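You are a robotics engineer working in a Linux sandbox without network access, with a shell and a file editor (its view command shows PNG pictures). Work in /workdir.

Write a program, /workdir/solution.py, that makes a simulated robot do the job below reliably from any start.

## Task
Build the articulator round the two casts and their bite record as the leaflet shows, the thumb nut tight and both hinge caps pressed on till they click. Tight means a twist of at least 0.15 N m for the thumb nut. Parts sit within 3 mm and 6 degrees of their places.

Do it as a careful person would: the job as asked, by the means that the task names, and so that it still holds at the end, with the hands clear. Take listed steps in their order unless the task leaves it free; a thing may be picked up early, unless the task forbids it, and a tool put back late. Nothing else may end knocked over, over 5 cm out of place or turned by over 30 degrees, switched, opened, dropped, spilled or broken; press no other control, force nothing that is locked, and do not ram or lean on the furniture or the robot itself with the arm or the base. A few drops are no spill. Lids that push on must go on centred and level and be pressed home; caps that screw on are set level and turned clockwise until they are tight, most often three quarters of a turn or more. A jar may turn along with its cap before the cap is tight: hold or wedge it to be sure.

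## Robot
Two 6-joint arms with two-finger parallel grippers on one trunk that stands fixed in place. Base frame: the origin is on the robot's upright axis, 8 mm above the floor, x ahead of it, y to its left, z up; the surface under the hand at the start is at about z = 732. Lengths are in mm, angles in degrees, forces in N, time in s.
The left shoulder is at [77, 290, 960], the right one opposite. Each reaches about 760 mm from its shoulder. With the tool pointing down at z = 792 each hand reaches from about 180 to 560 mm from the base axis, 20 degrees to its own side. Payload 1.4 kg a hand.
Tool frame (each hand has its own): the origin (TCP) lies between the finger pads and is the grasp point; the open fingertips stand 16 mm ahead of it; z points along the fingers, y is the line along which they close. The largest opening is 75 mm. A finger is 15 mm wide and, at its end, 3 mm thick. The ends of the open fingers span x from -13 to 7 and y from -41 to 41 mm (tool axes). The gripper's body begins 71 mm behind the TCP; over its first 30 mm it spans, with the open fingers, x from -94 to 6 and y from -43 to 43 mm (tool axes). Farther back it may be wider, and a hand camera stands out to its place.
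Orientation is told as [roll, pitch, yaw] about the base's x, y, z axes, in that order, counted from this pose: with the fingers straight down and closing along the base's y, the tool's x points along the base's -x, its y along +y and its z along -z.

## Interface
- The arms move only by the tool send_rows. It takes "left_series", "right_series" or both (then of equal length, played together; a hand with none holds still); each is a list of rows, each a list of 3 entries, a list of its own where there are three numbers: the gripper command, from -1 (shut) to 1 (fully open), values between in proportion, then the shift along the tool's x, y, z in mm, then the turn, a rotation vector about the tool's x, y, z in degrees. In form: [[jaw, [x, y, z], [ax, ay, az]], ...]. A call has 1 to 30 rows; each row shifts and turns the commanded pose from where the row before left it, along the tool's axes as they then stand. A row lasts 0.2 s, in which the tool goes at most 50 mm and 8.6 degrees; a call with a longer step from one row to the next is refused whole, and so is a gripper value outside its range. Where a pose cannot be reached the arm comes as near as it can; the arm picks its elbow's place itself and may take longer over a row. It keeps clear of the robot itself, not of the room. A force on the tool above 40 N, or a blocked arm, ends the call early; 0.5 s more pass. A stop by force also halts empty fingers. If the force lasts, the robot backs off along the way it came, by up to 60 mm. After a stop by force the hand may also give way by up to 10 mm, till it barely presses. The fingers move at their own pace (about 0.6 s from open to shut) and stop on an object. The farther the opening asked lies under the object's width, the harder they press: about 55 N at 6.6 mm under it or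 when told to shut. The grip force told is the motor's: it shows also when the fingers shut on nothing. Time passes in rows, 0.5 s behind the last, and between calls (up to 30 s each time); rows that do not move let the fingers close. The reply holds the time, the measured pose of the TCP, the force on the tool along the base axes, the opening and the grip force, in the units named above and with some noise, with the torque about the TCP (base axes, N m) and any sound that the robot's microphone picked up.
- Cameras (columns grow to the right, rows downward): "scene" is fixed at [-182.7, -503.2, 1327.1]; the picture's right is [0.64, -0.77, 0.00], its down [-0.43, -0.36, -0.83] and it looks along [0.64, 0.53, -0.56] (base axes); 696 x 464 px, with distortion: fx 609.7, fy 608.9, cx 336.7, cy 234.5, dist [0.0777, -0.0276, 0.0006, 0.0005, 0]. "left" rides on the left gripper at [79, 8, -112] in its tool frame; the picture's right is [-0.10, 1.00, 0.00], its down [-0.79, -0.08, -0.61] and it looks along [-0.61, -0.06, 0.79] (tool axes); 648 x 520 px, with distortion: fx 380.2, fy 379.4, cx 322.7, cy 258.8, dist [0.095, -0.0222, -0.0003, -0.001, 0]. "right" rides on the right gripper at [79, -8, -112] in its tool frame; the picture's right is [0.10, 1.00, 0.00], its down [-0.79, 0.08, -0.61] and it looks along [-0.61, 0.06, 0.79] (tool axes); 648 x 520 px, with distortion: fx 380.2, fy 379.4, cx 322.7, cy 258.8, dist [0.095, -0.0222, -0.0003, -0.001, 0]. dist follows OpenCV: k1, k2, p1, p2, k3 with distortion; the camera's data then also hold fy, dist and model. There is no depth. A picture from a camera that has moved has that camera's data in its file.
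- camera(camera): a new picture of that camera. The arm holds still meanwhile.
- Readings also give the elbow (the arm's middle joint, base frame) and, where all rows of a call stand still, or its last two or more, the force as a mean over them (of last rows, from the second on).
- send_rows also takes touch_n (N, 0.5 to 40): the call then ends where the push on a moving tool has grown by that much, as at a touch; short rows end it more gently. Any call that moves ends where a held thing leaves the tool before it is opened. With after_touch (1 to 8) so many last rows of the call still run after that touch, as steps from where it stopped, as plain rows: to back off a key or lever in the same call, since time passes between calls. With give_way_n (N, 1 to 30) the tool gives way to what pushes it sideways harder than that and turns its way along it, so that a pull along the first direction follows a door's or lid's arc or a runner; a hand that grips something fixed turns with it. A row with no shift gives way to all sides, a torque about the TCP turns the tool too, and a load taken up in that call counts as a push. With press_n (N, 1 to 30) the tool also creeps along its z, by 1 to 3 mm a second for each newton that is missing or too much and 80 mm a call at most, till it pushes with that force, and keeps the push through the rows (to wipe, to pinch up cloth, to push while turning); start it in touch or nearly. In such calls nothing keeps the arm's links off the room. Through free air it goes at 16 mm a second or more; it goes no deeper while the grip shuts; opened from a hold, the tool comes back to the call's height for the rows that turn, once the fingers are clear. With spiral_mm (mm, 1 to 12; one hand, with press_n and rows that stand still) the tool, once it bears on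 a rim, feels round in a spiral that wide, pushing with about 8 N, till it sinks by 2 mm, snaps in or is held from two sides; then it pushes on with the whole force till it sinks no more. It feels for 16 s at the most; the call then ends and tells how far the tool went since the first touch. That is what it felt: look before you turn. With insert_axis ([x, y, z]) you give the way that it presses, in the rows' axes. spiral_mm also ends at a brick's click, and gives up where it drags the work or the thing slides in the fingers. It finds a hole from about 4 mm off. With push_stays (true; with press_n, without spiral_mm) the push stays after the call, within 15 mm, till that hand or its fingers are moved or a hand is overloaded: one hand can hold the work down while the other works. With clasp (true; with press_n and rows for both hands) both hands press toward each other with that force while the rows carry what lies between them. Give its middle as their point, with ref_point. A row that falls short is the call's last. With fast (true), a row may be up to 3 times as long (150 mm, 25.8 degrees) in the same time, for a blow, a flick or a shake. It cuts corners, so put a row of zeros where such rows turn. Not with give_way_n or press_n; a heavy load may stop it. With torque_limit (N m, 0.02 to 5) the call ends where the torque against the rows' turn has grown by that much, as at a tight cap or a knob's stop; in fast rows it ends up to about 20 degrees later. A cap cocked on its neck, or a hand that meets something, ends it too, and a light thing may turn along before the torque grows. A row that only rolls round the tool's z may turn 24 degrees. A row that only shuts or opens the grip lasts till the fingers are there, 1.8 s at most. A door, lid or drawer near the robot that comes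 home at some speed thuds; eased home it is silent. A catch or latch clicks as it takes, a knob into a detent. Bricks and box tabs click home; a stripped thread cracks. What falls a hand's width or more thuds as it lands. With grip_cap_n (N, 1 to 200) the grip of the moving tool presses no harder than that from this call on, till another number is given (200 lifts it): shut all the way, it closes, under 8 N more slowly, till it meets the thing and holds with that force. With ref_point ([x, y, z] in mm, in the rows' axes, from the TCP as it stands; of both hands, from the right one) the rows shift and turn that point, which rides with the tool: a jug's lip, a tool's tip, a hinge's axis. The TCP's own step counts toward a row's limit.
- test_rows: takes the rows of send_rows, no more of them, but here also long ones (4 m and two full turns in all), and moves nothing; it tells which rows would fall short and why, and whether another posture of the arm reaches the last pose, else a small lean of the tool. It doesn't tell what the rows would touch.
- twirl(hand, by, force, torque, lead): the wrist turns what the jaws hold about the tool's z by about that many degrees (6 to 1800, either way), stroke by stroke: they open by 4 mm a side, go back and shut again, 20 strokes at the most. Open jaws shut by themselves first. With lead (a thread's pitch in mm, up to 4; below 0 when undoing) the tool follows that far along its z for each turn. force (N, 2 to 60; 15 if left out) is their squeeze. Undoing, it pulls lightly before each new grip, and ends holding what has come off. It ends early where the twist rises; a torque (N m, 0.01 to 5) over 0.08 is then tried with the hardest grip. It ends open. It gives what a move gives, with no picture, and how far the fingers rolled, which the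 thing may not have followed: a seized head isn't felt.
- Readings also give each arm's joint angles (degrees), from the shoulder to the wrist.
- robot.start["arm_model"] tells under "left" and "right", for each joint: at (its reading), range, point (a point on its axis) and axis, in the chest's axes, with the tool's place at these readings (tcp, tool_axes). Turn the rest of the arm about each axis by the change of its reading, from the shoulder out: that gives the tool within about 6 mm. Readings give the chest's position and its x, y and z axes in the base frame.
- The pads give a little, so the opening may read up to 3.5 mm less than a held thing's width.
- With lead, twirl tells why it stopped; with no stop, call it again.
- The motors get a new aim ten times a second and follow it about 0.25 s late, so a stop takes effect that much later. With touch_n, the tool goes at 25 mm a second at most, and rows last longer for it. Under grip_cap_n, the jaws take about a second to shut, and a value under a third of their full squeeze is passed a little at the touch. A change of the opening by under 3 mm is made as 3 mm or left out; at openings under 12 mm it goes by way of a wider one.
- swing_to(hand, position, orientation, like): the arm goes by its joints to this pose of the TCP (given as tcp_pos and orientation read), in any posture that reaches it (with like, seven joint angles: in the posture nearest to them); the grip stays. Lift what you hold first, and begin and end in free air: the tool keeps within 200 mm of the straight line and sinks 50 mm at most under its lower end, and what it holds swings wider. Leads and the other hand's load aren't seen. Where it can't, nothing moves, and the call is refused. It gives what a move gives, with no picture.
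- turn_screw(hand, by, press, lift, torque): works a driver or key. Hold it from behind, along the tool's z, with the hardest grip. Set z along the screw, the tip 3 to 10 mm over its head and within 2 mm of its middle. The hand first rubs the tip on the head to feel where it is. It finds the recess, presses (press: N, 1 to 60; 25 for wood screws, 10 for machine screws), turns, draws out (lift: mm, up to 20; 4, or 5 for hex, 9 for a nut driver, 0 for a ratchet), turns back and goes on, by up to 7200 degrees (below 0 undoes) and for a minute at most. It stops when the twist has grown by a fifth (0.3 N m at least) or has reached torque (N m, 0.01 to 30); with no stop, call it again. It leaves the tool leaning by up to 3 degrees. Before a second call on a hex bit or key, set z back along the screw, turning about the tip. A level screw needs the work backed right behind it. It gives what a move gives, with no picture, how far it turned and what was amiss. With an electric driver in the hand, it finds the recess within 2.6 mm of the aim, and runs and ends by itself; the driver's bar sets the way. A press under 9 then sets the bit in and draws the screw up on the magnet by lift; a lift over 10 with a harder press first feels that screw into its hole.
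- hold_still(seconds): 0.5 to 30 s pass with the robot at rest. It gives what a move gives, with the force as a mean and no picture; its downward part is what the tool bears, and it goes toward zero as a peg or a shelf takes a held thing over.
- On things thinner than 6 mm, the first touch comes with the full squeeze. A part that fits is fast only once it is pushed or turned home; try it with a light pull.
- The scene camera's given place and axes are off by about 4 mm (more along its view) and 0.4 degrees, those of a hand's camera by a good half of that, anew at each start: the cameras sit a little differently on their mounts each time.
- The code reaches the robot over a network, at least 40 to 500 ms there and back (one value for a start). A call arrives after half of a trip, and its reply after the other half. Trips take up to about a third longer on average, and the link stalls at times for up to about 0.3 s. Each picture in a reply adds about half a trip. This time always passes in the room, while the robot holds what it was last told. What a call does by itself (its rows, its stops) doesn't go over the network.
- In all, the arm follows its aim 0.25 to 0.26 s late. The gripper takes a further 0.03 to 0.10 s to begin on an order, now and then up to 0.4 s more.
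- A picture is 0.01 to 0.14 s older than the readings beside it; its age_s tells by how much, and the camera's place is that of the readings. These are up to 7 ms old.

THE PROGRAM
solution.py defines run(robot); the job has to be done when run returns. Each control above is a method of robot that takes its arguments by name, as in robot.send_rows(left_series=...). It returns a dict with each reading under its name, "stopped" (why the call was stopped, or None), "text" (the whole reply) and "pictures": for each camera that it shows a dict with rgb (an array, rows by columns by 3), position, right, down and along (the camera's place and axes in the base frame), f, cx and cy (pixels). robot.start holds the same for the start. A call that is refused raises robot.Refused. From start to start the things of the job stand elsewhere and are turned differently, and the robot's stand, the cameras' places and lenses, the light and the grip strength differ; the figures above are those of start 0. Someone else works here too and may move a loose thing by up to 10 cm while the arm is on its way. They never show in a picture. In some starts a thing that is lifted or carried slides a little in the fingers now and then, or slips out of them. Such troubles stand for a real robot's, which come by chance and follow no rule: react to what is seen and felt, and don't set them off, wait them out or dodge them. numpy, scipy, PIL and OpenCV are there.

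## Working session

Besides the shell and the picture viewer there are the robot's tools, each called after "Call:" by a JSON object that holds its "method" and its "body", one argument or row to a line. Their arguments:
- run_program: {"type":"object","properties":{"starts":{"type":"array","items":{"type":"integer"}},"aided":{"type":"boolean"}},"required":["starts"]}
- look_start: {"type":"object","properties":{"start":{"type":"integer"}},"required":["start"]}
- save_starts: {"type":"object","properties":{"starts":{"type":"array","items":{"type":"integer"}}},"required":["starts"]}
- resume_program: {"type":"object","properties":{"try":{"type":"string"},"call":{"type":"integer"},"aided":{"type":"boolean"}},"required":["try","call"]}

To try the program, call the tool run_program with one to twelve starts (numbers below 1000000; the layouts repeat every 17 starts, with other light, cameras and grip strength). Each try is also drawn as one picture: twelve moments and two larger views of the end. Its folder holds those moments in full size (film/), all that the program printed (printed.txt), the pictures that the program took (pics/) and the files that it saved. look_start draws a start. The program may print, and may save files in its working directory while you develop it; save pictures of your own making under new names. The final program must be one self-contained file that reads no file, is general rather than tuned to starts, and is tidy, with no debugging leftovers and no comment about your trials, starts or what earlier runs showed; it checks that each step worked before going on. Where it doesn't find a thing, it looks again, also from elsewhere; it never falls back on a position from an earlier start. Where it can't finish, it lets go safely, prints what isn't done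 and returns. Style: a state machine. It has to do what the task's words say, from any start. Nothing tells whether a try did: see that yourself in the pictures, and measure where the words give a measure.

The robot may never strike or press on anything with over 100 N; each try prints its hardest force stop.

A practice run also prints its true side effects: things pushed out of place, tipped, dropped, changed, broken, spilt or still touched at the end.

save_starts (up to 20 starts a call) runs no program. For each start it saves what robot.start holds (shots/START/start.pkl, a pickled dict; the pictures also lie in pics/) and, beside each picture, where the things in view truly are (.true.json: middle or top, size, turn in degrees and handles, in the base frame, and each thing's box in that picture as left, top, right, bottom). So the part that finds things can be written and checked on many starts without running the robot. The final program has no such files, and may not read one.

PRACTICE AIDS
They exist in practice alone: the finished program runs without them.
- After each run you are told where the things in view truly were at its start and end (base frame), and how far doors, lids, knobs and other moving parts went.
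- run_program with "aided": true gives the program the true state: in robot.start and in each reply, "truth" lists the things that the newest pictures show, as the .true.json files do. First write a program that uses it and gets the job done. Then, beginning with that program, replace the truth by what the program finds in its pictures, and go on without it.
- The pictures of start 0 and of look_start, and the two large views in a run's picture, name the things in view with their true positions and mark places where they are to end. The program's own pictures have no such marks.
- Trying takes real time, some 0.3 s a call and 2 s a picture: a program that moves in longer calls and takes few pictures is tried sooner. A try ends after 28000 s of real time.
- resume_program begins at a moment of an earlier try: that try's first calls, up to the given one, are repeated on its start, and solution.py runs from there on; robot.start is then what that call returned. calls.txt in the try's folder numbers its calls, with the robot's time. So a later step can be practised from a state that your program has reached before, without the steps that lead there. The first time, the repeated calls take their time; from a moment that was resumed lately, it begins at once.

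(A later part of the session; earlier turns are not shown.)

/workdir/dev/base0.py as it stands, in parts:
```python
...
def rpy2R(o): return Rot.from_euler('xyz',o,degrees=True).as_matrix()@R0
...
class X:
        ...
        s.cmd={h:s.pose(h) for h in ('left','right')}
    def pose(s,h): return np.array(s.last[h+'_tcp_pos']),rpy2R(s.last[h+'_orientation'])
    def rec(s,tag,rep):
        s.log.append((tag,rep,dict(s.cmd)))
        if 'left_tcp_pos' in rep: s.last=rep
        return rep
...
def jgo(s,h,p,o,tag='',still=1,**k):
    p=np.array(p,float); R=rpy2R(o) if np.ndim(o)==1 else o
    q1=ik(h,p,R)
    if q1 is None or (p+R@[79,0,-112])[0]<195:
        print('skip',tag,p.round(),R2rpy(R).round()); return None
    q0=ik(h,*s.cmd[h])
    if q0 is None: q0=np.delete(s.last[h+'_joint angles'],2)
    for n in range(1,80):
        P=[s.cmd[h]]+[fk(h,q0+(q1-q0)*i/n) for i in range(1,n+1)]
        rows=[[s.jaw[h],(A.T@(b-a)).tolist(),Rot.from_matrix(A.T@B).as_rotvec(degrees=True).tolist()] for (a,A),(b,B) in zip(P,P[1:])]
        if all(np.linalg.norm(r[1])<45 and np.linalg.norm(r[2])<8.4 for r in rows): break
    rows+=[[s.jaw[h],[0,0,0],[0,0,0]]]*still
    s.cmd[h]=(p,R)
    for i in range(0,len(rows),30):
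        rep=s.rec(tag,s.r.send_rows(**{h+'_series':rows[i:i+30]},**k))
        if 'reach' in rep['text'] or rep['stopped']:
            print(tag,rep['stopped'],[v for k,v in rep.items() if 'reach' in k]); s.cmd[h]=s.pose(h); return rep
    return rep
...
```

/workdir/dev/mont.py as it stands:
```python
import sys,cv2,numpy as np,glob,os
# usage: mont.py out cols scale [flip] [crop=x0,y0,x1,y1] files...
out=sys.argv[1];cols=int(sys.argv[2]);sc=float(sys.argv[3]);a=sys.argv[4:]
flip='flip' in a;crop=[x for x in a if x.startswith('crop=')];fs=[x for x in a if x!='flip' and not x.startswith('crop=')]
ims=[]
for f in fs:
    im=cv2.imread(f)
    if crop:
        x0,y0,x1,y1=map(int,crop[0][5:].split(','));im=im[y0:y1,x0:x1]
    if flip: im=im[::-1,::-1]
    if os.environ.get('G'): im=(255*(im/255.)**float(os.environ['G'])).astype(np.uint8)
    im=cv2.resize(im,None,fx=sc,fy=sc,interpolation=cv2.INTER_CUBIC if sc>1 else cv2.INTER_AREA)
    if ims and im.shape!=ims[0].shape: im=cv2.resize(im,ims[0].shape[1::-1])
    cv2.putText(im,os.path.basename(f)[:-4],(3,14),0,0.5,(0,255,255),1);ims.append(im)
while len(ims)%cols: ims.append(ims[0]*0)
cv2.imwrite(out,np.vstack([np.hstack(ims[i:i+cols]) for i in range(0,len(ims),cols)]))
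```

Call:
{"method": "run_program", "body": {
  "starts": [0,1,4,12],
  "aided": true
}}

```text
start 0: the program ran to its end; ended at 163 s after 152 calls; force stops 0; side effects: none; picture: runs/007_start0/film.png
truly, at the start (base frame, mm): incisal table middle [336.0, 327.0, 743.0], turned -77.0 degrees; mounting plate middle [498.0, 230.0, 742.0], turned -176.0 degrees; yellow lower cast middle [255.0, 137.0, 752.0], turned 17.0 degrees; bite record middle [508.0, 323.0, 738.0], turned 77.0 degrees; green upper cast middle [317.0, 241.0, 763.0], turned -35.0 degrees; fork post middle [555.0, -164.0, 799.0], turned -102.0 degrees; fork post middle [534.0, -262.0, 799.0], turned -102.0 degrees; articulator arm middle [400.0, -92.0, 738.0], turned -83.0 degrees; incisal pin middle [545.0, -215.0, 795.0], turned -102.0 degrees; hinge cap middle [350.0, -237.0, 740.0], turned 122.0 degrees; hinge cap middle [283.0, -275.0, 740.0], turned 169.0 degrees; thumb nut middle [278.0, -18.0, 739.0], turned 134.0 degrees; articulator frame middle [402.0, 94.0, 746.0], turned -90.0 degrees; post stand middle [545.0, -213.0, 747.0], turned -102.0 degrees; articulator leaflet middle [653.0, 95.0, 865.0], turned -90.0 degrees
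truly, at the end (base frame, mm): incisal table middle [336.0, 327.0, 743.0], turned -77.0 degrees; mounting plate middle [498.0, 230.0, 742.0], turned -176.0 degrees; yellow lower cast middle [255.0, 137.0, 752.0], turned 17.0 degrees; bite record middle [508.0, 323.0, 738.0], turned 77.0 degrees; green upper cast middle [317.0, 241.0, 763.0], turned -35.0 degrees; fork post middle [555.0, -164.0, 799.0], turned -102.0 degrees; fork post middle [534.0, -262.0, 799.0], turned -102.0 degrees; articulator arm middle [398.0, -100.0, 738.0], turned -93.0 degrees; incisal pin middle [545.0, -215.0, 795.0], turned -102.0 degrees; hinge cap middle [350.0, -237.0, 740.0], turned 122.0 degrees; hinge cap middle [283.0, -275.0, 740.0], turned 169.0 degrees; thumb nut middle [278.0, -18.0, 739.0], turned 134.0 degrees; articulator frame middle [398.0, 36.0, 746.0], turned -89.0 degrees; articulator leaflet middle [653.0, 95.0, 865.0], turned -90.0 degrees; post stand middle [545.0, -213.0, 747.0], turned -102.0 degrees; disinfectant spray bottle middle [527.0, -555.0, 1015.0], turned -90.0 degrees
truly, parts that move: disinfectant spray bottle trigger turns from 0 (shut) to 20 (open) degrees: -0 at the start, -0 to -0 on the way, -0 at the end
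skip  [ 450.  280. 1150.] [  0. -75.   0.]
skip  [ 450. -280. 1150.] [  0. -75.   0.]
skip cal [288.  36. 899.] [  6. -32.  24.]
 left want [345.  94. 752.] [0. 0. 0.] d [2.8 0.9 3.4] [ 0.1 -0.4 -0.4] [1.1, 0.5, 0.7] 75.0 None 141.1 
 left want [345.  84. 754.] [0. 0. 0.] d [2.1 9.7 1.6] [ 0.4 -0.2  1.5] [-1.6, 3.7, -1.1] 40.5 None 145.1 
 left want [345.  74. 754.] [0. 0. 0.] d [ 1.9 18.5  2.1] [1.8 0.3 2.2] [-2.1, 6.7, 0.1] 40.2 None 146.6 
 left want [345.  64. 754.] [0. 0. 0.] d [ 0.9 26.2  2.6] [3.3 0.6 3.1] [-0.3, 7.6, 0.8] 40.2 None 148.2 
 left want [345.  54. 754.] [0. 0. 0.] d [-0.3 32.3  3.2] [4.9 0.9 3.8] [-0.8, 8.6, 1.4] 40.2 None 149.8 
 left want [345.  34. 754.] [0. 0. 0.] d [-1.2 35.5  3. ] [5.7 1.  3.3] [-1.9, 9.8, 1.5] 40.5 None 151.8 
 left want [345.  14. 754.] [0. 0. 0.] d [-2.1 36.2  3.4] [5.8 1.4 3. ] [-2.5, 8.9, 1.5] 40.8 None 153.8 
 left want [345.  -6. 754.] [0. 0. 0.] d [-2.4 38.4  3.6] [6.4 1.4 3.1] [-2.3, 10.3, 2.7] 41.0 None 155.8 
 left want [345.   32.4 754. ] [0. 0. 0.] d [-1.5  3.   1.4] [1.6 0.7 3.5] [1.0, -0.5, 1.7] 40.0 None 159.2 
 left want [345.   32.4 900. ] [0. 0. 0.] d [ 1.9  3.6 -8.8] [1.1 0.6 0.5] [1.7, 0.5, -1.0] 75.0 None 162.6

start 1: the program ran to its end; ended at 134 s after 141 calls; force stops 0; side effects: none; picture: runs/007_start1/film.png
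truly, at the start (base frame, mm): incisal table middle [300.0, -17.0, 749.0], turned -88.0 degrees; mounting plate middle [465.0, 201.0, 748.0], turned -85.0 degrees; yellow lower cast middle [465.0, 368.0, 758.0], turned -159.0 degrees; bite record middle [553.0, 265.0, 744.0], turned -99.0 degrees; green upper cast middle [390.0, 241.0, 768.0], turned 94.0 degrees; fork post middle [568.0, -138.0, 805.0], turned -101.0 degrees; fork post middle [548.0, -236.0, 805.0], turned -101.0 degrees; articulator arm middle [428.0, -171.0, 744.0], turned 179.0 degrees; incisal pin middle [558.0, -189.0, 800.0], turned -101.0 degrees; hinge cap middle [302.0, -140.0, 746.0], turned -120.0 degrees; hinge cap middle [473.0, -391.0, 746.0], turned 164.0 degrees; thumb nut middle [369.0, -351.0, 745.0], turned 25.0 degrees; articulator frame middle [462.0, 57.0, 752.0], turned -90.0 degrees; post stand middle [558.0, -187.0, 753.0], turned -101.0 degrees; articulator leaflet middle [711.0, 57.0, 871.0], turned -90.0 degrees
truly, at the end (base frame, mm): incisal table middle [300.0, -17.0, 749.0], turned -88.0 degrees; mounting plate middle [465.0, 201.0, 748.0], turned -85.0 degrees; yellow lower cast middle [465.0, 368.0, 758.0], turned -159.0 degrees; bite record middle [553.0, 265.0, 744.0], turned -99.0 degrees; green upper cast middle [390.0, 241.0, 768.0], turned 94.0 degrees; fork post middle [568.0, -138.0, 805.0], turned -101.0 degrees; fork post middle [548.0, -236.0, 805.0], turned -101.0 degrees; articulator arm middle [428.0, -171.0, 744.0], turned 179.0 degrees; incisal pin middle [558.0, -189.0, 800.0], turned -101.0 degrees; hinge cap middle [302.0, -140.0, 746.0], turned -120.0 degrees; hinge cap middle [473.0, -391.0, 746.0], turned 164.0 degrees; thumb nut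 middle [369.0, -351.0, 745.0], turned 25.0 degrees; post stand middle [558.0, -187.0, 753.0], turned -101.0 degrees; articulator frame middle [462.0, 57.0, 752.0], turned -90.0 degrees; disinfectant spray bottle trigger middle [585.0, -562.0, 1088.0], turned to -0.0 degrees (shut 0.0, open 20.0); disinfectant spray bottle middle [585.0, -593.0, 1020.0], turned -90.0 degrees
truly, parts that move: disinfectant spray bottle trigger turns from 0 (shut) to 20 (open) degrees: -0 at the start, -0 to -0 on the way, -0 at the end
skip  [ 450.  280. 1150.] [  0. -75.   0.]
skip  [ 450. -280. 1150.] [  0. -75.   0.]
cal None ['row 3 (row 3: the arm would meet the other arm; short by 22.0 mm and 4.0 degrees)']

start 4: the program ran to its end; ended at 154 s after 141 calls; force stops 0; side effects: none; picture: runs/007_start4/film.png
truly, at the start (base frame, mm): incisal table middle [659.0, 384.0, 752.0], turned 149.0 degrees; mounting plate middle [490.0, 428.0, 751.0], turned 76.0 degrees; yellow lower cast middle [530.0, 248.0, 761.0], turned 56.0 degrees; bite record middle [337.0, 382.0, 746.0], turned -79.0 degrees; green upper cast middle [356.0, 252.0, 771.0], turned -41.0 degrees; fork post middle [546.0, -159.0, 808.0], turned -80.0 degrees; fork post middle [564.0, -258.0, 808.0], turned -80.0 degrees; articulator arm middle [382.0, -86.0, 747.0], turned -65.0 degrees; incisal pin middle [556.0, -210.0, 803.0], turned -80.0 degrees; hinge cap middle [696.0, -281.0, 748.0], turned -157.0 degrees; hinge cap middle [421.0, -312.0, 748.0], turned 104.0 degrees; thumb nut middle [538.0, -66.0, 748.0], turned -169.0 degrees; articulator frame middle [450.0, 104.0, 755.0], turned -91.0 degrees; disinfectant spray bottle middle [563.0, -548.0, 1023.0], turned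 -91.0 degrees; disinfectant spray bottle trigger middle [563.0, -517.0, 1091.0], turned to -0.0 degrees (shut 0.0, open 20.0); articulator leaflet middle [698.0, 107.0, 873.0], turned -91.0 degrees
truly, at the end (base frame, mm): incisal table middle [659.0, 384.0, 752.0], turned 149.0 degrees; mounting plate middle [490.0, 428.0, 751.0], turned 76.0 degrees; yellow lower cast middle [530.0, 248.0, 761.0], turned 56.0 degrees; bite record middle [337.0, 382.0, 746.0], turned -79.0 degrees; green upper cast middle [356.0, 252.0, 771.0], turned -41.0 degrees; fork post middle [546.0, -159.0, 808.0], turned -80.0 degrees; fork post middle [564.0, -258.0, 808.0], turned -80.0 degrees; articulator arm middle [382.0, -86.0, 747.0], turned -65.0 degrees; incisal pin middle [556.0, -210.0, 803.0], turned -80.0 degrees; hinge cap middle [696.0, -281.0, 748.0], turned -157.0 degrees; hinge cap middle [421.0, -312.0, 748.0], turned 104.0 degrees; thumb nut middle [538.0, -66.0, 748.0], turned -169.0 degrees; post stand middle [555.0, -208.0, 756.0], turned -80.0 degrees; articulator frame middle [450.0, 104.0, 755.0], turned -91.0 degrees; disinfectant spray bottle trigger middle [563.0, -517.0, 1091.0], turned to -0.0 degrees (shut 0.0, open 20.0); disinfectant spray bottle middle [563.0, -548.0, 1023.0], turned -91.0 degrees
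truly, parts that move: disinfectant spray bottle trigger turns from 0 (shut) to 20 (open) degrees: -0 at the start, -0 to -0 on the way, -0 at the end
skip  [ 450.  280. 1150.] [  0. -75.   0.]
skip  [ 450. -280. 1150.] [  0. -75.   0.]
cal None ['row 2 (row 2: the arm would meet the other arm; short by 14.0 mm and 1.0 degrees)']
cal None ['row 12 (row 12: the arm would meet the other arm; short by 7.0 mm and 5.0 degrees)']
cal None ['row 1 (row 1: the arm would meet the other arm; short by 31.0 mm and 7.0 degrees)']
cal None ['row 1 (row 1: the arm would meet the other arm; short by 16.0 mm and 6.0 degrees)']
cal None ['row 1 (row 1: the arm would meet the other arm; short by 25.0 mm and 6.0 degrees)']
cal None ['row 1 (row 1: the arm would meet the other arm; short by 15.0 mm and 5.0 degrees)']

start 12: the program ran to its end; ended at 149 s after 138 calls; force stops 0; side effects: none; picture: runs/007_start12/film.png
truly, at the start (base frame, mm): incisal table middle [402.0, 303.0, 749.0], turned -173.0 degrees; mounting plate middle [459.0, 401.0, 748.0], turned 118.0 degrees; yellow lower cast middle [504.0, 500.0, 757.0], turned -90.0 degrees; bite record middle [351.0, 474.0, 743.0], turned -178.0 degrees; green upper cast middle [466.0, 275.0, 768.0], turned -2.0 degrees; fork post middle [575.0, -133.0, 805.0], turned -95.0 degrees; fork post middle [566.0, -232.0, 805.0], turned -95.0 degrees; articulator arm middle [422.0, -56.0, 744.0], turned -99.0 degrees; incisal pin middle [571.0, -184.0, 800.0], turned -95.0 degrees; hinge cap middle [359.0, -295.0, 745.0], turned -71.0 degrees; hinge cap middle [291.0, 32.0, 745.0], turned 130.0 degrees; thumb nut middle [294.0, -93.0, 745.0], turned 138.0 degrees; disinfectant spray bottle middle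 [527.0, -507.0, 1020.0], turned -93.0 degrees; articulator frame middle [443.0, 149.0, 752.0], turned -93.0 degrees; disinfectant spray bottle trigger middle [528.0, -476.0, 1088.0], turned to -0.0 degrees (shut 0.0, open 20.0); articulator leaflet middle [664.0, 204.0, 870.0], turned -97.0 degrees
truly, at the end (base frame, mm): incisal table middle [402.0, 303.0, 749.0], turned -173.0 degrees; mounting plate middle [459.0, 401.0, 748.0], turned 118.0 degrees; yellow lower cast middle [504.0, 500.0, 757.0], turned -90.0 degrees; bite record middle [351.0, 474.0, 743.0], turned -178.0 degrees; green upper cast middle [466.0, 275.0, 768.0], turned -2.0 degrees; fork post middle [575.0, -133.0, 805.0], turned -95.0 degrees; fork post middle [566.0, -232.0, 805.0], turned -95.0 degrees; articulator arm middle [422.0, -56.0, 744.0], turned -99.0 degrees; incisal pin middle [571.0, -184.0, 800.0], turned -95.0 degrees; hinge cap middle [359.0, -295.0, 745.0], turned -71.0 degrees; hinge cap middle [291.0, 32.0, 745.0], turned 130.0 degrees; thumb nut middle [294.0, -93.0, 745.0], turned 138.0 degrees; disinfectant spray bottle trigger middle [528.0, -476.0, 1088.0], turned to -0.0 degrees (shut 0.0, open 20.0); disinfectant spray bottle middle [527.0, -507.0, 1020.0], turned -93.0 degrees; articulator frame middle [443.0, 149.0, 752.0], turned -93.0 degrees; post stand middle [571.0, -182.0, 753.0], turned -95.0 degrees
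truly, parts that move: disinfectant spray bottle trigger turns from 0 (shut) to 20 (open) degrees: -0 at the start, -0 to -0 on the way, -0 at the end
skip  [ 450.  280. 1150.] [  0. -75.   0.]
skip cal [304. 148. 879.] [ 17. -20.  -5.]
skip  [ 450. -280. 1150.] [  0. -75.   0.]
cal None ['row 1 (row 1: the arm would meet the other arm; short by 3.0 mm and 2.0 degrees)']
cal None ['row 1 (row 1: the arm would meet the other arm; short by 13.0 mm and 8.0 degrees)']
cal None ['row 1 (row 1: the arm would meet the other arm; short by 15.0 mm and 8.0 degrees)']
cal None ['row 1 (row 1: the arm would meet the other arm; short by 11.0 mm and 8.0 degrees)']
cal None ['row 1 (row 1: the arm would meet the other arm; short by 8.0 mm and 7.0 degrees)']
cal None ['row 1 (row 1: the arm would meet the other arm; short by 11.0 mm and 8.0 degrees)']
cal None ['row 9 (row 9: the arm would meet the other arm; short by 13.0 mm and 6.0 degrees)']
cal None ['row 2 (row 2: the arm would meet the other arm; short by 4.0 mm and 2.0 degrees)']
cal None ['row 1 (row 1: the arm would meet the other arm; short by 9.0 mm and 6.0 degrees)']
cal None ['row 1 (row 1: the arm would meet the other arm; short by 15.0 mm and 7.0 degrees)']
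```

```bash
ls /workdir/runs; df -h /workdir | tail -1
```

```text
002_start1
003_start0
004_start0
005_start0
006_start0
007_start0
007_start1
007_start12
007_start4
/dev/vda        252G  2.1G   80G   3% /
```

```bash
cd /workdir
mkdir -p src; cat > src/a_geometry.py <<'E'
import itertools

import cv2
import numpy as np
from scipy.spatial import ConvexHull
from scipy.spatial.transform import Rotation

# ---------------------------------------------------------------------------
# Poses are 4 x 4 matrices in mm; angles are in degrees, twists in mm and rad
# ---------------------------------------------------------------------------

UP = np.array([0.0, 0.0, 1.0])
DOWNWARD = np.diag([-1.0, 1.0, -1.0])


def rot(axis, degrees):
    c, s = np.cos(np.radians(degrees)), np.sin(np.radians(degrees))
    if axis == "x":
        return np.array([[1, 0, 0], [0, c, -s], [0, s, c]])
    if axis == "y":
        return np.array([[c, 0, s], [0, 1, 0], [-s, 0, c]])
    return np.array([[c, -s, 0], [s, c, 0], [0, 0, 1]])


def pose(position=(0, 0, 0), rotation=None):
    out = np.eye(4)
    out[:3, 3] = position
    if rotation is not None:
        out[:3, :3] = rotation
    return out


def upright(x, y, z, yaw=0.0):
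    return pose((x, y, z), rot("z", yaw))


def inverse(a):
    return pose(-a[:3, :3].T @ a[:3, 3], a[:3, :3].T)


def apply(a, points):
    return np.asarray(points, float) @ a[:3, :3].T + a[:3, 3]


def shifted(a, shift):
    return pose(a[:3, 3] + shift, a[:3, :3])


def from_twist(twist):
    return pose(twist[:3], cv2.Rodrigues(np.asarray(twist[3:], float))[0])


def to_twist(a):
    r = a[:3, :3]
    axis = np.array([r[2, 1] - r[1, 2], r[0, 2] - r[2, 0], r[1, 0] - r[0, 1]]) / 2
    sine, cosine = np.linalg.norm(axis), (np.trace(r) - 1) / 2
    if cosine < -0.9:
        return np.r_[a[:3, 3], Rotation.from_matrix(r).as_rotvec()]
    return np.concatenate([a[:3, 3], axis * (np.arctan2(sine, cosine) / max(sine, 1e-12))])


def skew(v):
    return np.array([[0, -v[2], v[1]], [v[2], 0, -v[0]], [-v[1], v[0], 0]])


def adjoint(a):
    """Carries a twist from the frame a into the frame that a is given in."""
    out = np.zeros((6, 6))
    out[:3, :3] = out[3:, 3:] = a[:3, :3]
    out[:3, 3:] = skew(a[:3, 3]) @ a[:3, :3]
    return out


def spread(mm, degrees):
    """Covariance of a twist from its standard deviations."""
    return np.diag(np.r_[np.ones(3) * mm, np.radians(np.ones(3) * degrees)] ** 2)


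def yaw_of(a):
    return np.degrees(np.arctan2(a[1, 0] - a[0, 1], a[0, 0] + a[1, 1]))


def tilt_of(a):
    return np.degrees(np.arccos(np.clip(a[2, 2], -1, 1)))


def wrap(degrees, period=360.0):
    return (degrees + period / 2) % period - period / 2


def norm(v):
    return np.linalg.norm(v, axis=-1)


def unit(v):
    return v / np.maximum(np.linalg.norm(v, axis=-1, keepdims=True), 1e-9)


E
cat > src/b_shape.py <<'E'
# ---------------------------------------------------------------------------
# Shapes: unions of convex solids, with the edges that a camera can see
# ---------------------------------------------------------------------------

def rectangle(x0, x1, half_y, y=0.0):
    return np.array([[x0, y - half_y], [x1, y - half_y], [x1, y + half_y], [x0, y + half_y]], float)


def circle(radius, x=0.0, y=0.0, n=32):
    angles = np.arange(n) * 2 * np.pi / n
    return np.c_[x + radius * np.cos(angles), y + radius * np.sin(angles)]


def mirrored(half):
    """An outline from its left half, given from the rear to the front."""
    return np.array(list(half) + [(x, -y) for x, y in reversed(half) if y], float)


def halfspaces(points):
    return np.unique(ConvexHull(points).equations.round(5), axis=0)


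def hidden(solids, eye, points, slack=0.4):
    """Which points have one of the convex solids between them and the eye."""
    out = np.zeros(len(points), bool)
    rays = points - eye
    for planes in solids:
        start = planes[:, :3] @ eye + planes[:, 3] + slack
        rate = rays @ planes[:, :3].T
        rate[np.abs(rate) < 1e-9] = 1e-9
        t = -start / rate
        enter = np.where(rate < 0, t, 0).max(1)
        out |= enter < np.where(rate > 0, t, 1).min(1).clip(None, 1)
    return out


class Shape:
    def __init__(self, spacing=2.0):
        self.spacing = spacing
        self.solids, self.corners = [], []
        self.samples = np.zeros((0, 15))

    def edge(self, a, b, n1, n2, radius, crease, weight):
        """Samples of an edge between two faces, rounded off by the radius."""
        length = norm(b - a)
        count = max(1, int(round((length - 2) / self.spacing)))
        margin = min(1.0 / length, 0.5)
        along = margin + (1 - 2 * margin) * (np.arange(count) + 0.5) / count
        core = a + along[:, None] * (b - a) - radius * (n1 + n2) / (1 + n1 @ n2)
        weight *= min(1.0, length / count / self.spacing)
        rest = np.r_[(b - a) / length, n1, n2, radius, crease * weight, weight]
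        self.samples = np.vstack([self.samples, np.c_[core, np.tile(rest, (count, 1))]])

    def solid(self, points):
        self.solids.append(halfspaces(points))
        self.corners.append(np.asarray(points, float))
        return self

    def prism(self, outline, z0, z1, radius=0.0, top=1.0, side=1.0, foot=1.0, crease=0.3, at=np.eye(4)):
        """An upright prism; top, side and foot are the weights of those edges."""
        n, axes = len(outline), at[:3, :3]
        low, high = (apply(at, np.c_[outline, np.full(n, z)]) for z in (z0, z1))
        normals = np.cross(unit(np.roll(low, -1, 0) - low), axes[:, 2])
        for i in range(n):
            j = (i + 1) % n
            if top:
                self.edge(high[i], high[j], axes[:, 2], normals[i], radius, crease, top)
            if foot:
                self.edge(low[i], low[j], -axes[:, 2], normals[i], radius, crease, foot)
            if side:
                sharp = normals[i - 1] @ normals[i] < 0.9
                self.edge(low[i], high[i], normals[i - 1], normals[i], radius * sharp, crease * sharp, side)
        return self.solid(np.vstack([low, high]))

    def hole(self, outline, z, radius=0.0, weight=0.5):
        rim = np.c_[outline, np.full(len(outline), z)]
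        for a, b in zip(rim, np.roll(rim, -1, 0)):
            self.edge(a, b, UP, np.cross(UP, unit(b - a)), radius, 1.0, weight)
        return self

    def seen_from(self, eye):
        """Points, outward directions and weights of the edges seen from the eye."""
        s = self.samples
        to_eye = unit(eye - s[:, :3])
        facing1, facing2 = (s[:, 6:9] * to_eye).sum(1), (s[:, 9:12] * to_eye).sum(1)
        contour = facing1 * facing2 < 0
        weight = np.where(contour, s[:, 14], s[:, 13] * (np.minimum(facing1, facing2) > 0.2))
        keep = weight > 0
        s, to_eye, contour, weight = s[keep], to_eye[keep], contour[keep], weight[keep]
        middle = unit(s[:, 6:9] + s[:, 9:12])
        across = unit(np.cross(s[:, 3:6], to_eye))
        across *= np.where((across * middle).sum(1) < 0, -1, 1)[:, None]
        points = s[:, :3] + s[:, 12:13] * np.where(contour[:, None], across, middle)
        lifted = points + (0.3 + 0.5 * s[:, 12:13]) * middle + 1.5 * to_eye
        keep = ~hidden(self.solids, eye, lifted, 0.05)
        return points[keep], s[keep, 3:6], across[keep], weight[keep], contour[keep]


E
cat > dev/lib.py <<'E'
import glob,os,pickle,sys,json,time
_here=os.path.dirname(os.path.abspath(__file__))
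for _f in sorted(glob.glob(_here+'/../src/*.py')): exec(compile(open(_f).read(),_f,'exec'))
np.set_printoptions(suppress=True,linewidth=200,precision=2)
E
python3 - <<'E'
import pickle,cv2,numpy as np
L=pickle.load(open('/workdir/runs/007_start1/log.pkl','rb'))
ims=[r['pictures']['right']['rgb'][...,::-1] for t,r,c in L if t=='fing' and 'right' in r['pictures']]
o=[]
for im in (ims[0],ims[1],ims[3]):
    im=(255*(im/255.)**0.5).astype(np.uint8)[170:500]
    im=cv2.resize(im,None,fx=2,fy=2,interpolation=cv2.INTER_CUBIC)
    for x in range(0,648,50):
        for y in range(200,500,50): cv2.drawMarker(im,(x*2,(y-170)*2),(0,255,255),cv2.MARKER_CROSS,7)
        cv2.putText(im,str(x),(x*2-10,12),0,0.45,(0,0,255),1)
    for y in range(200,500,50): cv2.putText(im,str(y),(5,(y-170)*2),0,0.45,(0,0,255),1)
    o.append(im)
cv2.imwrite('/tmp/m.png',np.vstack(o))
print([r['right_finger_gap'] for t,r,c in L if t=='jaw'])
E
```

```text
[75.1, 75.1, 75.1, 75.1, 75.1, 75.1, 38.1, 15.1, 0.0, 75.1]
```

View /tmp/m.png

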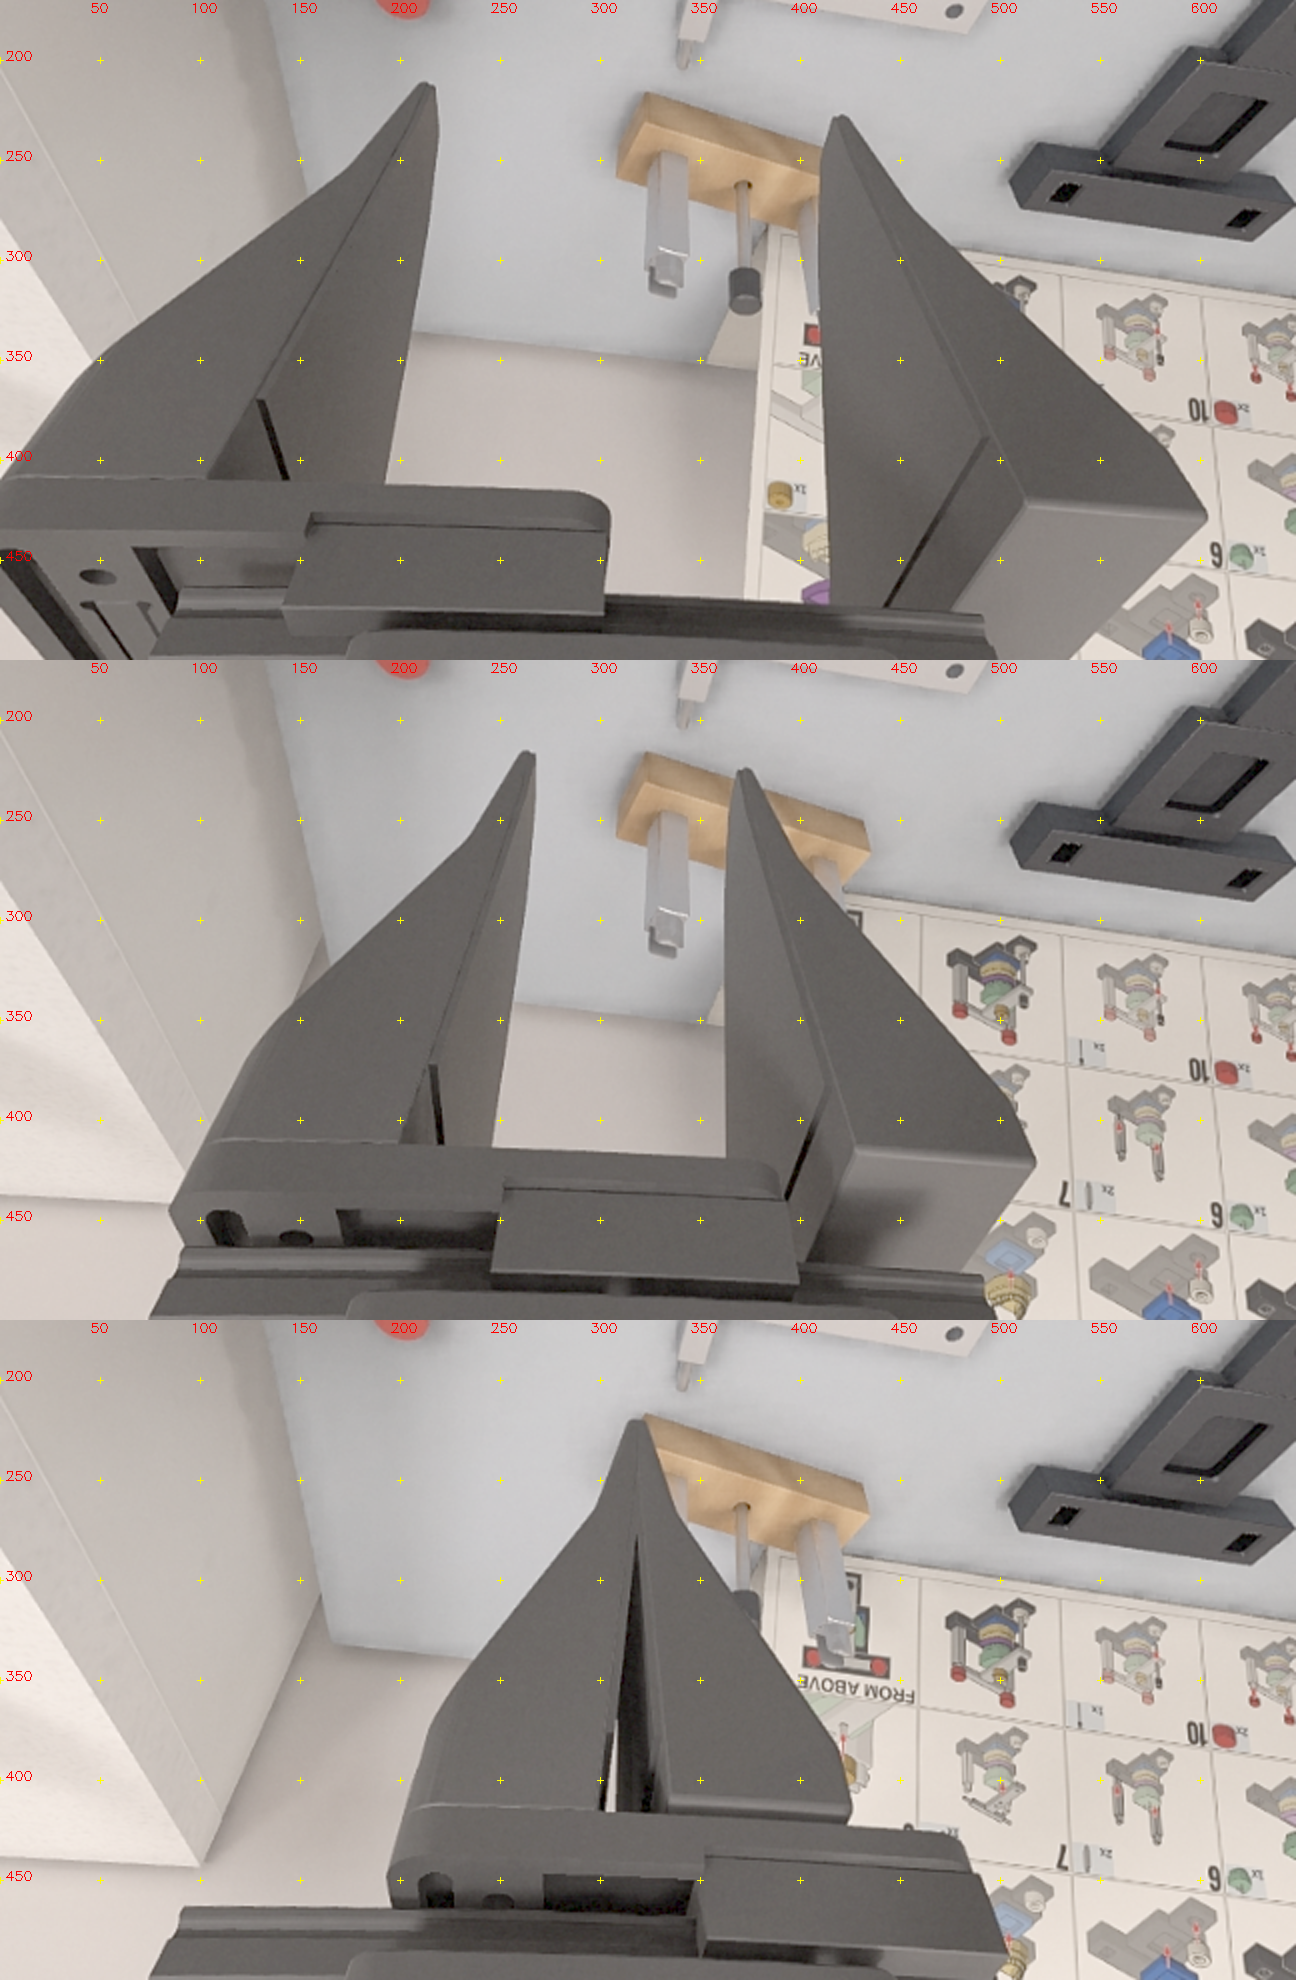

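```bash
cd /workdir; cat > src/d_view.py <<'E'
# ---------------------------------------------------------------------------
# Pictures, and fitting a shape's edges to them
# ---------------------------------------------------------------------------

class View:
    """One picture. All points are in the camera's own axes."""

    def __init__(self, picture):
        self.rgb = np.ascontiguousarray(picture["rgb"])
        self.height, self.width = self.rgb.shape[:2]
        self.focal = np.array([picture["f"], picture.get("fy", picture["f"])])
        self.centre = np.array([picture["cx"], picture["cy"]])
        self.dist = np.array(picture.get("dist", np.zeros(5)), float)
        axes = np.column_stack([picture[k] for k in ("right", "down", "along")])
        self.told = pose(picture["position"], Rotation.from_matrix(axes).as_matrix())
        self.image = cv2.GaussianBlur(self.rgb.astype(np.float32), (0, 0), 0.6)

    def project(self, points):
        x, y = (points[..., i] / np.maximum(points[..., 2], 1.0) for i in (0, 1))
        k1, k2, p1, p2 = self.dist[:4]
        r2 = np.minimum(x * x + y * y, 2.0)
        gain = 1 + k1 * r2 + k2 * r2 * r2
        return np.stack([x * gain + 2 * p1 * x * y + p2 * (r2 + 2 * x * x),
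                         y * gain + p1 * (r2 + 2 * y * y) + 2 * p2 * x * y], -1) * self.focal + self.centre

    def rays(self, pixels):
        flat = ((np.asarray(pixels, float) - self.centre) / self.focal).reshape(-1, 1, 2)
        flat = cv2.undistortPoints(flat, np.eye(3), self.dist).reshape(-1, 2)
        return unit(np.c_[flat, np.ones(len(flat))])

    def inside(self, pixels, margin=4):
        return ((pixels > margin) & (pixels < np.array([self.width, self.height]) - 1 - margin)).all(-1)

    def sample(self, pixels, image=None):
        image = self.image if image is None else image
        return cv2.remap(image, pixels.astype(np.float32), None, cv2.INTER_LINEAR, borderMode=cv2.BORDER_REPLICATE)


class Outline:
    """The edges of a shape as they should show in a view, and the steps of colour found across them."""

    def __init__(self, view, shape, at, screens=(), reach=6):
        points, tangents, outward, weight, contour = shape.seen_from(inverse(at)[:3, 3])
        placed = apply(at, points)
        self.whole = weight[contour].sum()
        keep = view.inside(view.project(placed)) & (placed[:, 2] > 20)
        beside = placed + 0.008 * placed[:, 2:] * (outward @ at[:3, :3].T)
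        keep &= ~hidden(screens, np.zeros(3), placed) & ~hidden(screens, np.zeros(3), beside)
        self.view, self.points, self.weight, self.contour = view, points[keep], weight[keep], contour[keep]
        self.pixels = view.project(placed[keep])
        along = view.project(apply(at, self.points + 0.5 * tangents[keep])) - self.pixels
        self.normals = unit(along)[:, ::-1] * [1, -1]
        out = view.project(apply(at, self.points + 0.5 * outward[keep])) - self.pixels
        self.normals *= np.where((self.normals * out).sum(1) < 0, -1, 1)[:, None]
        self.length = norm(along) * 2 * shape.spacing
        if len(self.points) > 8:
            self.find_steps(unit(along), reach)

    def find_steps(self, along, reach):
        offsets = np.arange(-reach - 2, reach + 2.01, 0.5)
        line = self.pixels[:, None] + offsets[:, None] * self.normals[:, None]
        profile = sum(self.view.sample(line + k * along[:, None]) for k in (-1.5, 0, 1.5)) / 3
        step = norm(profile[:, 4:] - profile[:, :-4])
        before, here, after = step[:, :-2], step[:, 1:-1], step[:, 2:]
        peak = (here >= before) & (here > after)
        where = offsets[3:-3] + 0.25 * (after - before) / np.maximum(2 * here - before - after, 1e-6)
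        contrast = here / (5.0 + 0.02 * profile[:, 3:-3].mean(2))
        strength = np.where(peak, np.clip(contrast - 0.8, 0, None), 0)
        best = np.argsort(-strength, 1)[:, :4]
        self.strength = np.take_along_axis(strength, best, 1)
        self.steps = np.where(self.strength > 0, np.take_along_axis(where, best, 1), 99.0)

    def misses(self, at, scale):
        """For each sample the distance in pixels to its likeliest step, and how clear that step is."""
        moved = ((self.view.project(apply(at, self.points)) - self.pixels) * self.normals).sum(1)
        miss = self.steps - moved[:, None]
        best = np.argmax(np.sqrt(self.strength) / (1 + (miss / (1.0 + scale)) ** 2) ** 2, 1)[:, None]
        strength = np.take_along_axis(self.strength, best, 1)[:, 0]
        return np.take_along_axis(miss, best, 1)[:, 0], strength ** 2 / (strength ** 2 + 1.0)

    def slopes(self, at):
        """Pixels that each sample moves along its normal per unit twist of the shape."""
        placed = apply(at, self.points)
        here = self.view.project(placed)
        slope = np.stack([((self.view.project(placed + 0.1 * at[:3, i]) - here) * self.normals).sum(1) / 0.1
                          for i in range(3)], 1)
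        return np.c_[slope, np.cross(self.points, slope)]


class Fit:
    """A shape's pose in a view, from a guess and that guess's covariance (a twist in the shape's axes)."""

    def __init__(self, view, shape, guess, doubt, screens=(), reach=6):
        self.at, self.score, self.seen, self.information = guess, 0.0, 0.0, np.zeros((6, 6))
        self.pull = np.zeros(6)
        prior = np.linalg.inv(doubt)
        scale = reach / 2
        while True:
            self.outline = outline = Outline(view, shape, self.at, screens, max(3, round(2 * scale)))
            if len(outline.points) <= 8:
                self.score = self.seen = 0.0
                return
            slopes = outline.slopes(self.at)
            last = scale < 0.8
            for _ in range(5):
                miss, clear = outline.misses(self.at, scale)
                weight = outline.weight * clear * np.minimum(outline.length, 6) / EDGE_VARIANCE
                weight = weight / (1 + (miss / (1.5 * scale)) ** 2) ** 2
                self.information, pull = slopes.T @ (weight[:, None] * slopes), slopes.T @ (weight * miss)
                trust = min(1.0, 1.0 / scale ** 2)
                step = np.linalg.solve(trust * self.information + prior,
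                                       trust * pull - prior @ to_twist(inverse(guess) @ self.at))
                self.at = self.at @ from_twist(step)
                self.pull = pull - self.information @ step
                scale = max(0.7, scale * 0.85)
            if last:
                break
        miss, clear = outline.misses(self.at, scale)
        share = outline.weight * outline.contour
        self.seen = share.sum() / outline.whole
        self.score = (share * clear * (np.abs(miss) < 1.3)).sum() / max(share.sum(), 1e-6)


EDGE_VARIANCE = 4.0


def screens_of(shape, at):
    """A shape's solids in the axes that its pose is given in."""
    back = inverse(at)
    return [planes @ back for planes in shape.solids]


E
cat > dev/tools.py <<'E'
from lib import *
import base0
def draw(view,items,sc=2,crop=None,g=0.7,label=''):
    """items: list of (shape, at, screens)"""
    im=(255*(view.rgb[...,::-1]/255.)**g).astype(np.uint8)
    outs=[(Outline(view,s,a,scr,3),a) for s,a,scr in items]
    if crop:
        px=outs[0][0].pixels if len(outs[0][0].pixels) else np.array([[320,240]])
        c=(px.min(0)+px.max(0))/2;x0=int(np.clip(c[0]-crop[0]/2,0,view.width-crop[0]));y0=int(np.clip(c[1]-crop[1]/2,0,view.height-crop[1]))
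        im=im[y0:y0+crop[1],x0:x0+crop[0]]
    else: x0=y0=0
    im=cv2.resize(im,None,fx=sc,fy=sc,interpolation=cv2.INTER_CUBIC if sc>=1 else cv2.INTER_AREA)
    for o,a in outs:
        if len(o.points)<=8: continue
        miss,clear=o.misses(a,0.7)
        for p,m,c in zip(o.pixels,miss,clear):
            q=((p-[x0,y0]+0.5)*sc-0.5)
            cv2.circle(im,(int(q[0]*16),int(q[1]*16)),14 if sc>1.5 else 6,(0,255,0) if abs(m)<0.8 and c>0.3 else (0,0,255),-1,cv2.LINE_AA,4)
    im=np.ascontiguousarray(im[::-1,::-1])
    cv2.putText(im,label,(3,14),0,0.45,(0,255,255),1)
    return im
def mont(ims,cols,out='/tmp/m.png'):
    ims=list(ims)
    while len(ims)%cols: ims.append(ims[0]*0)
    cv2.imwrite(out,np.vstack([np.hstack(ims[i:i+cols]) for i in range(0,len(ims),cols)]))
def shots(run,tags=None):
    L=pickle.load(open(f'/workdir/runs/{run}/log.pkl','rb'));out=[];last=None;prev={}
    for i,(t,r,c) in enumerate(L):
        if 'left_tcp_pos' in r:
            for h in('left','right'):
                if last is not None and np.abs(np.subtract(r[h+'_joint angles'],last[h+'_joint angles'])).max()>1: prev[h]=np.delete(last[h+'_joint angles'],2)
            last=r
        for h,p in r['pictures'].items():
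            if h!='scene' and (tags is None or t in tags):
                v=View(p);v.h=h;v.i=i;v.tag=t;v.run=run;v.gap=last[h+'_finger_gap']
                v.tool=pose(last[h+'_tcp_pos'],base0.rpy2R(last[h+'_orientation']));v.q=np.delete(last[h+'_joint angles'],2);v.qprev=prev.get(h,v.q)
                out.append(v)
    return out
E
cat > /tmp/f.py <<'E'
import sys;sys.path.insert(0,'/workdir/dev')
from tools import *
V=shots('007_start1')
for h in('left','right'):
    M=[inverse(v.tool)@v.told for v in V if v.h==h]
    print(h,np.mean([m[:3,3] for m in M],0),np.std([m[:3,3] for m in M],0),Rotation.from_matrix([m[:3,:3] for m in M]).mean().as_rotvec().round(5).tolist())
v=[v for v in V if v.tag=='fing' and v.h=='right'][0];M=inverse(v.tool)@v.told
def tri(a,b,sg):
    A=np.zeros((3,3));B=np.zeros(3)
    for px,gap in((a,75.1),(b,0)):
        d=M[:3,:3]@v.rays([px])[0];o=M[:3,3]-[0,sg*gap/2,0];P=np.eye(3)-np.outer(d,d);A+=P;B+=P@o
    return np.linalg.solve(A,B)
for a,b,sg in[((209,212),(314,220.5),-1),((172.5,255),(297.5,264),-1),((42.5,355),(216.5,371),-1),((423,228),(322.5,220.5),1),((457.5,275),(340,267.5),1),((585,397.5),(419,382.5),1),((603.5,428.5),(426,414),1),((513.5,420),(334,410),1),((155,427),(353,439),-1),((305,430),(485,442),-1),((302,477),(503,491),-1)]: print(tri(a,b,sg))
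for px,sg in[((218,214),-1),((220,235),-1),((214,290),-1),((192.5,412.5),-1),((416,229),1),((410,250),1),((409,310),1),((415.5,470),1)]:
    d=M[:3,:3]@v.rays([px])[0];o=M[:3,3];print([o+d*(sg*(37.55+e)-o[1])/d[1] for e in(0,1.5)])
E
python3 /tmp/f.py; G=0.6 python3 dev/mont.py /tmp/m.png 2 3.5 flip crop=200,140,370,400 ex5/fingefin_152r.png ex5/fingefin_161r.png
```

```text
left [  79.29    7.14 -111.49] [0.23 0.21 0.19] [-0.4973, -0.54676, 1.60152]
right [  78.29   -6.96 -111.98] [0.16 0.22 0.2 ] [-0.53443, -0.48377, 1.41511]
[ 4.   -3.03  6.66]
[  3.99  -7.73 -19.4 ]
[  1.43 -24.24 -56.43]
[4.15 0.1  7.39]
[  3.88   5.67 -18.87]
[  5.12  21.93 -60.38]
[  4.64  22.04 -67.38]
[  5.92   2.29 -68.26]
[  5.43   5.96 -73.56]
[  2.01  34.24 -70.93]
[  2.7   34.   -80.08]
[array([  3.26, -37.55,   6.83]), array([ -0.47, -39.05,  12.72])]
[array([ -6.13, -37.55,   7.14]), array([-10.32, -39.05,  13.05])]
[array([-20.65, -37.55,  -7.59]), array([-25.56, -39.05,  -2.42])]
[array([-41.59, -37.55, -43.12]), array([-47.54, -39.05, -39.7 ])]
[array([-0.56, 37.55, 14.09]), array([-3.21, 39.05, 18.31])]
[array([-10.61,  37.55,  13.69]), array([-13.59,  39.05,  17.89])]
[array([-26.57,  37.55,  -4.86]), array([-30.08,  39.05,  -1.28])]
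[array([-55.28,  37.55, -51.45]), array([-59.75,  39.05, -49.42])]
```

```bash
cd /workdir; python3 - <<'E'
s=open('src/b_shape.py').read()
s=s.replace('''    def seen_from(self''','''    def contour(self, points, outward, toward, weight=1.0):
        """A line that is an outline for any eye lying roughly in the direction toward."""
        for a, b in zip(points, points[1:]):
            side = unit(np.cross(b - a, toward))
            side *= np.sign(side @ outward)
            front = unit(np.cross(side, b - a))
            self.edge(a, b, unit(front + 0.1 * side), unit(0.1 * side - front), 0.0, 0.0, weight)
        return self

    def seen_from(self''')
open('src/b_shape.py','w').write(s)
E
cat >> dev/tools.py <<'E'
from scipy.spatial import cKDTree
MOUNT0={'left':from_twist([79.29,7.14,-111.49,-0.4973,-0.54676,1.60152]),'right':from_twist([78.29,-6.96,-111.98,-0.53443,-0.48377,1.41511])}
def shape_ba(build,P,sig,obs,iters=(6,5,4,3,2,1.5,1,1,.7,.7,.7,.7),quiet=False,bias_sig=1e-3):
    """P dict of params, sig dict of prior sigmas (0/absent = fixed). obs: list of dict(views=[(view,arg,screens)],at,guess,doubt)"""
    P=dict(P);P0=dict(P);names=[k for k in P if sig.get(k,sig.get('*',0))>0];n=len(names)+1;bias=0
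    for scale in iters:
        cache={}
        def shapes(arg):
            if arg not in cache: cache[arg]=[build(P,arg)]+[build({**P,k:P[k]+1e-6},arg) for k in names]
            return cache[arg]
        S=np.diag([1/sig.get(k,sig.get('*'))**2 for k in names]+[1/bias_sig**2]);g=S@np.array([P0[k]-P[k] for k in names]+[-bias]);back=[];allm=[]
        for o in obs:
            H=np.zeros((6+n,6+n));b=np.zeros(6+n);pr=np.linalg.inv(o['doubt']);H[:6,:6]=pr;b[:6]=-pr@to_twist(inverse(o['guess'])@o['at'])
            for v,arg,scr in o['views']:
                ss=shapes(arg);ol=Outline(v,ss[0],o['at'],scr,max(3,round(2*scale)))
                if len(ol.points)<=8: continue
                eye=inverse(o['at'])[:3,3];p0=ss[0].seen_from(eye)[0]
                J=ol.slopes(o['at']);cols=[]
                for s in ss[1:]:
                    p=s.seen_from(eye)[0];d,i=cKDTree(p).query(ol.points)
                    cols.append(np.where(d<1e-4,((p[i]-ol.points)*J[:,:3]).sum(1)/1e-6,0))
                J=np.c_[J,np.array(cols+[ol.contour*1.]).T]
                miss,clear=ol.misses(o['at'],scale);miss=miss-bias*ol.contour
                w=ol.weight*clear*np.minimum(ol.length,6)/EDGE_VARIANCE/(1+(miss/(1.5*scale))**2)**2*min(1,1/scale**2)
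                H+=J.T@(w[:,None]*J);b+=J.T@(w*miss);allm+=list(miss[(clear>.3)&ol.contour])
            Hi=np.linalg.inv(H[:6,:6]);S+=H[6:,6:]-H[6:,:6]@Hi@H[:6,6:];g+=b[6:]-H[6:,:6]@Hi@b[:6];back.append((Hi,H[:6,6:],b[:6]))
        d=np.linalg.solve(S,g);bias+=d[-1]
        for k,x in zip(names,d): P[k]+=x
        for o,(Hi,B,b) in zip(obs,back): o['at']=o['at']@from_twist(Hi@(b-B@d))
    sd=np.sqrt(np.diag(np.linalg.inv(S)));allm=np.abs(allm)
    if not quiet: print(', '.join('%s=%.2f(%.2f)'%(k,P[k],s) for k,s in zip(names,sd)),'bias %.2f(%.2f) | med miss %.2f inl %.2f n %d'%(bias,sd[-1],np.median(allm),(allm<1).mean(),len(obs)))
    return P
E
cat > dev/fit_finger.py <<'E'
from tools import *
def build(P,gap):
    s=Shape(1.5)
    for sg in(1,-1):
        m=np.array([1,sg,1]);o=np.array([0,sg*gap/2,0]);tw=unit(np.array([79,-sg*gap/2,-100.]))
        A=np.array([[P['a%dx'%i],P['a%dy'%i],P['a%dz'%i]] for i in range(3)])*m+o
        B=np.array([[P['b%dx'%i],P['b%dy'%i],P['b%dz'%i]] for i in range(4)])*m+o
        s.contour(A,[0,sg,0],tw);s.contour(np.array([A[0]+[0,0.6*sg,0],B[0]-[0,.6*sg,0]])+[0,0,P['t']],[0,0,1],tw,3)
        if gap>30: s.contour(B,[0,-sg,0],tw)
    return s
P={'t':1}
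for n,L in(('a',[(5,1.6,12),(5,6.7,-17),(5,23,-57)]),('b',[(4,0,13),(-8,0,13),(-24,0,-5),(-46,0,-39)])):
    for i,p in enumerate(L):
        for k,x in zip('xyz',p): P['%s%d%s'%(n,i,k)]=x+0.0123
obs=[]
for r in sys.argv[1:]:
    V=shots(r,['fing'])
    for h in('left','right'):
        g=inverse(MOUNT0[h]);A=adjoint(MOUNT0[h])
        obs.append(dict(h=h,views=[(v,v.gap,()) for v in V if v.h==h and v.gap>5],at=g,guess=g,doubt=A@spread(2.0,0.25)@A.T))
shape_ba(build,P,{'t':.01},obs,iters=(12,10,8,6,4))
P=shape_ba(build,P,{'*':2},obs)
ims=[]
for o in obs:
    M=inverse(o['at']);t=to_twist(inverse(MOUNT0[o['h']])@M);print(o['h'],t[:3],np.degrees(t[3:]),M[:3,3]-MOUNT0[o['h']][:3,3])
for o in obs[1:3]:
    for v,g,_ in o['views'][:3]: ims.append(draw(v,[(build(P,g),o['at'],())],1.5,(420,240)))
mont(ims,3)
E
cd dev; python3 fit_finger.py 007_start{0,1,4,12}
```

```text
t=1.00(0.01) bias -0.00(0.00) | med miss 0.62 inl 0.73 n 8
t=0.58(1.14), a0x=4.80(0.56), a0y=2.80(0.23), a0z=12.90(1.30), a1x=4.96(0.54), a1y=7.53(0.07), a1z=-14.12(0.59), a2x=5.23(0.54), a2y=24.87(0.79), a2z=-56.21(1.85), b0x=4.20(0.80), b0y=0.03(0.14), b0z=13.06(0.74), b1x=-6.33(0.63), b1y=0.00(0.09), b1z=13.12(0.67), b2x=-19.90(0.81), b2y=0.08(0.07), b2z=-2.22(0.88), b3x=-49.95(1.41), b3y=2.17(0.12), b3z=-35.25(1.53) bias 0.00(0.00) | med miss 0.08 inl 0.97 n 8
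left [ 2.74  1.95 -0.82] [-0.21  0.16 -0.01] [-1.3   2.62 -1.85]
right [ 0.08  0.49 -2.46] [-0.1  -0.22  0.03] [ 1.12 -0.03 -2.25]
left [ 0.85  1.73 -4.45] [-0.11  0.1   0.02] [ 1.27  0.98 -4.58]
right [ 1.31 -3.14 -0.1 ] [ 0.06 -0.02  0.34] [2.66 1.05 1.84]
left [0.41 2.   3.38] [0.07 0.14 0.17] [-3.67  0.06  1.44]
right [-0.62  1.26 -4.34] [0.24 0.18 0.18] [ 1.59 -0.78 -4.2 ]
left [-0.35  1.76  0.33] [-0.21  0.19 -0.08] [-1.55 -0.51 -0.81]
right [-0.48  2.08  0.57] [-0.13  0.26 -0.13] [-2.03 -0.29 -0.83]
```

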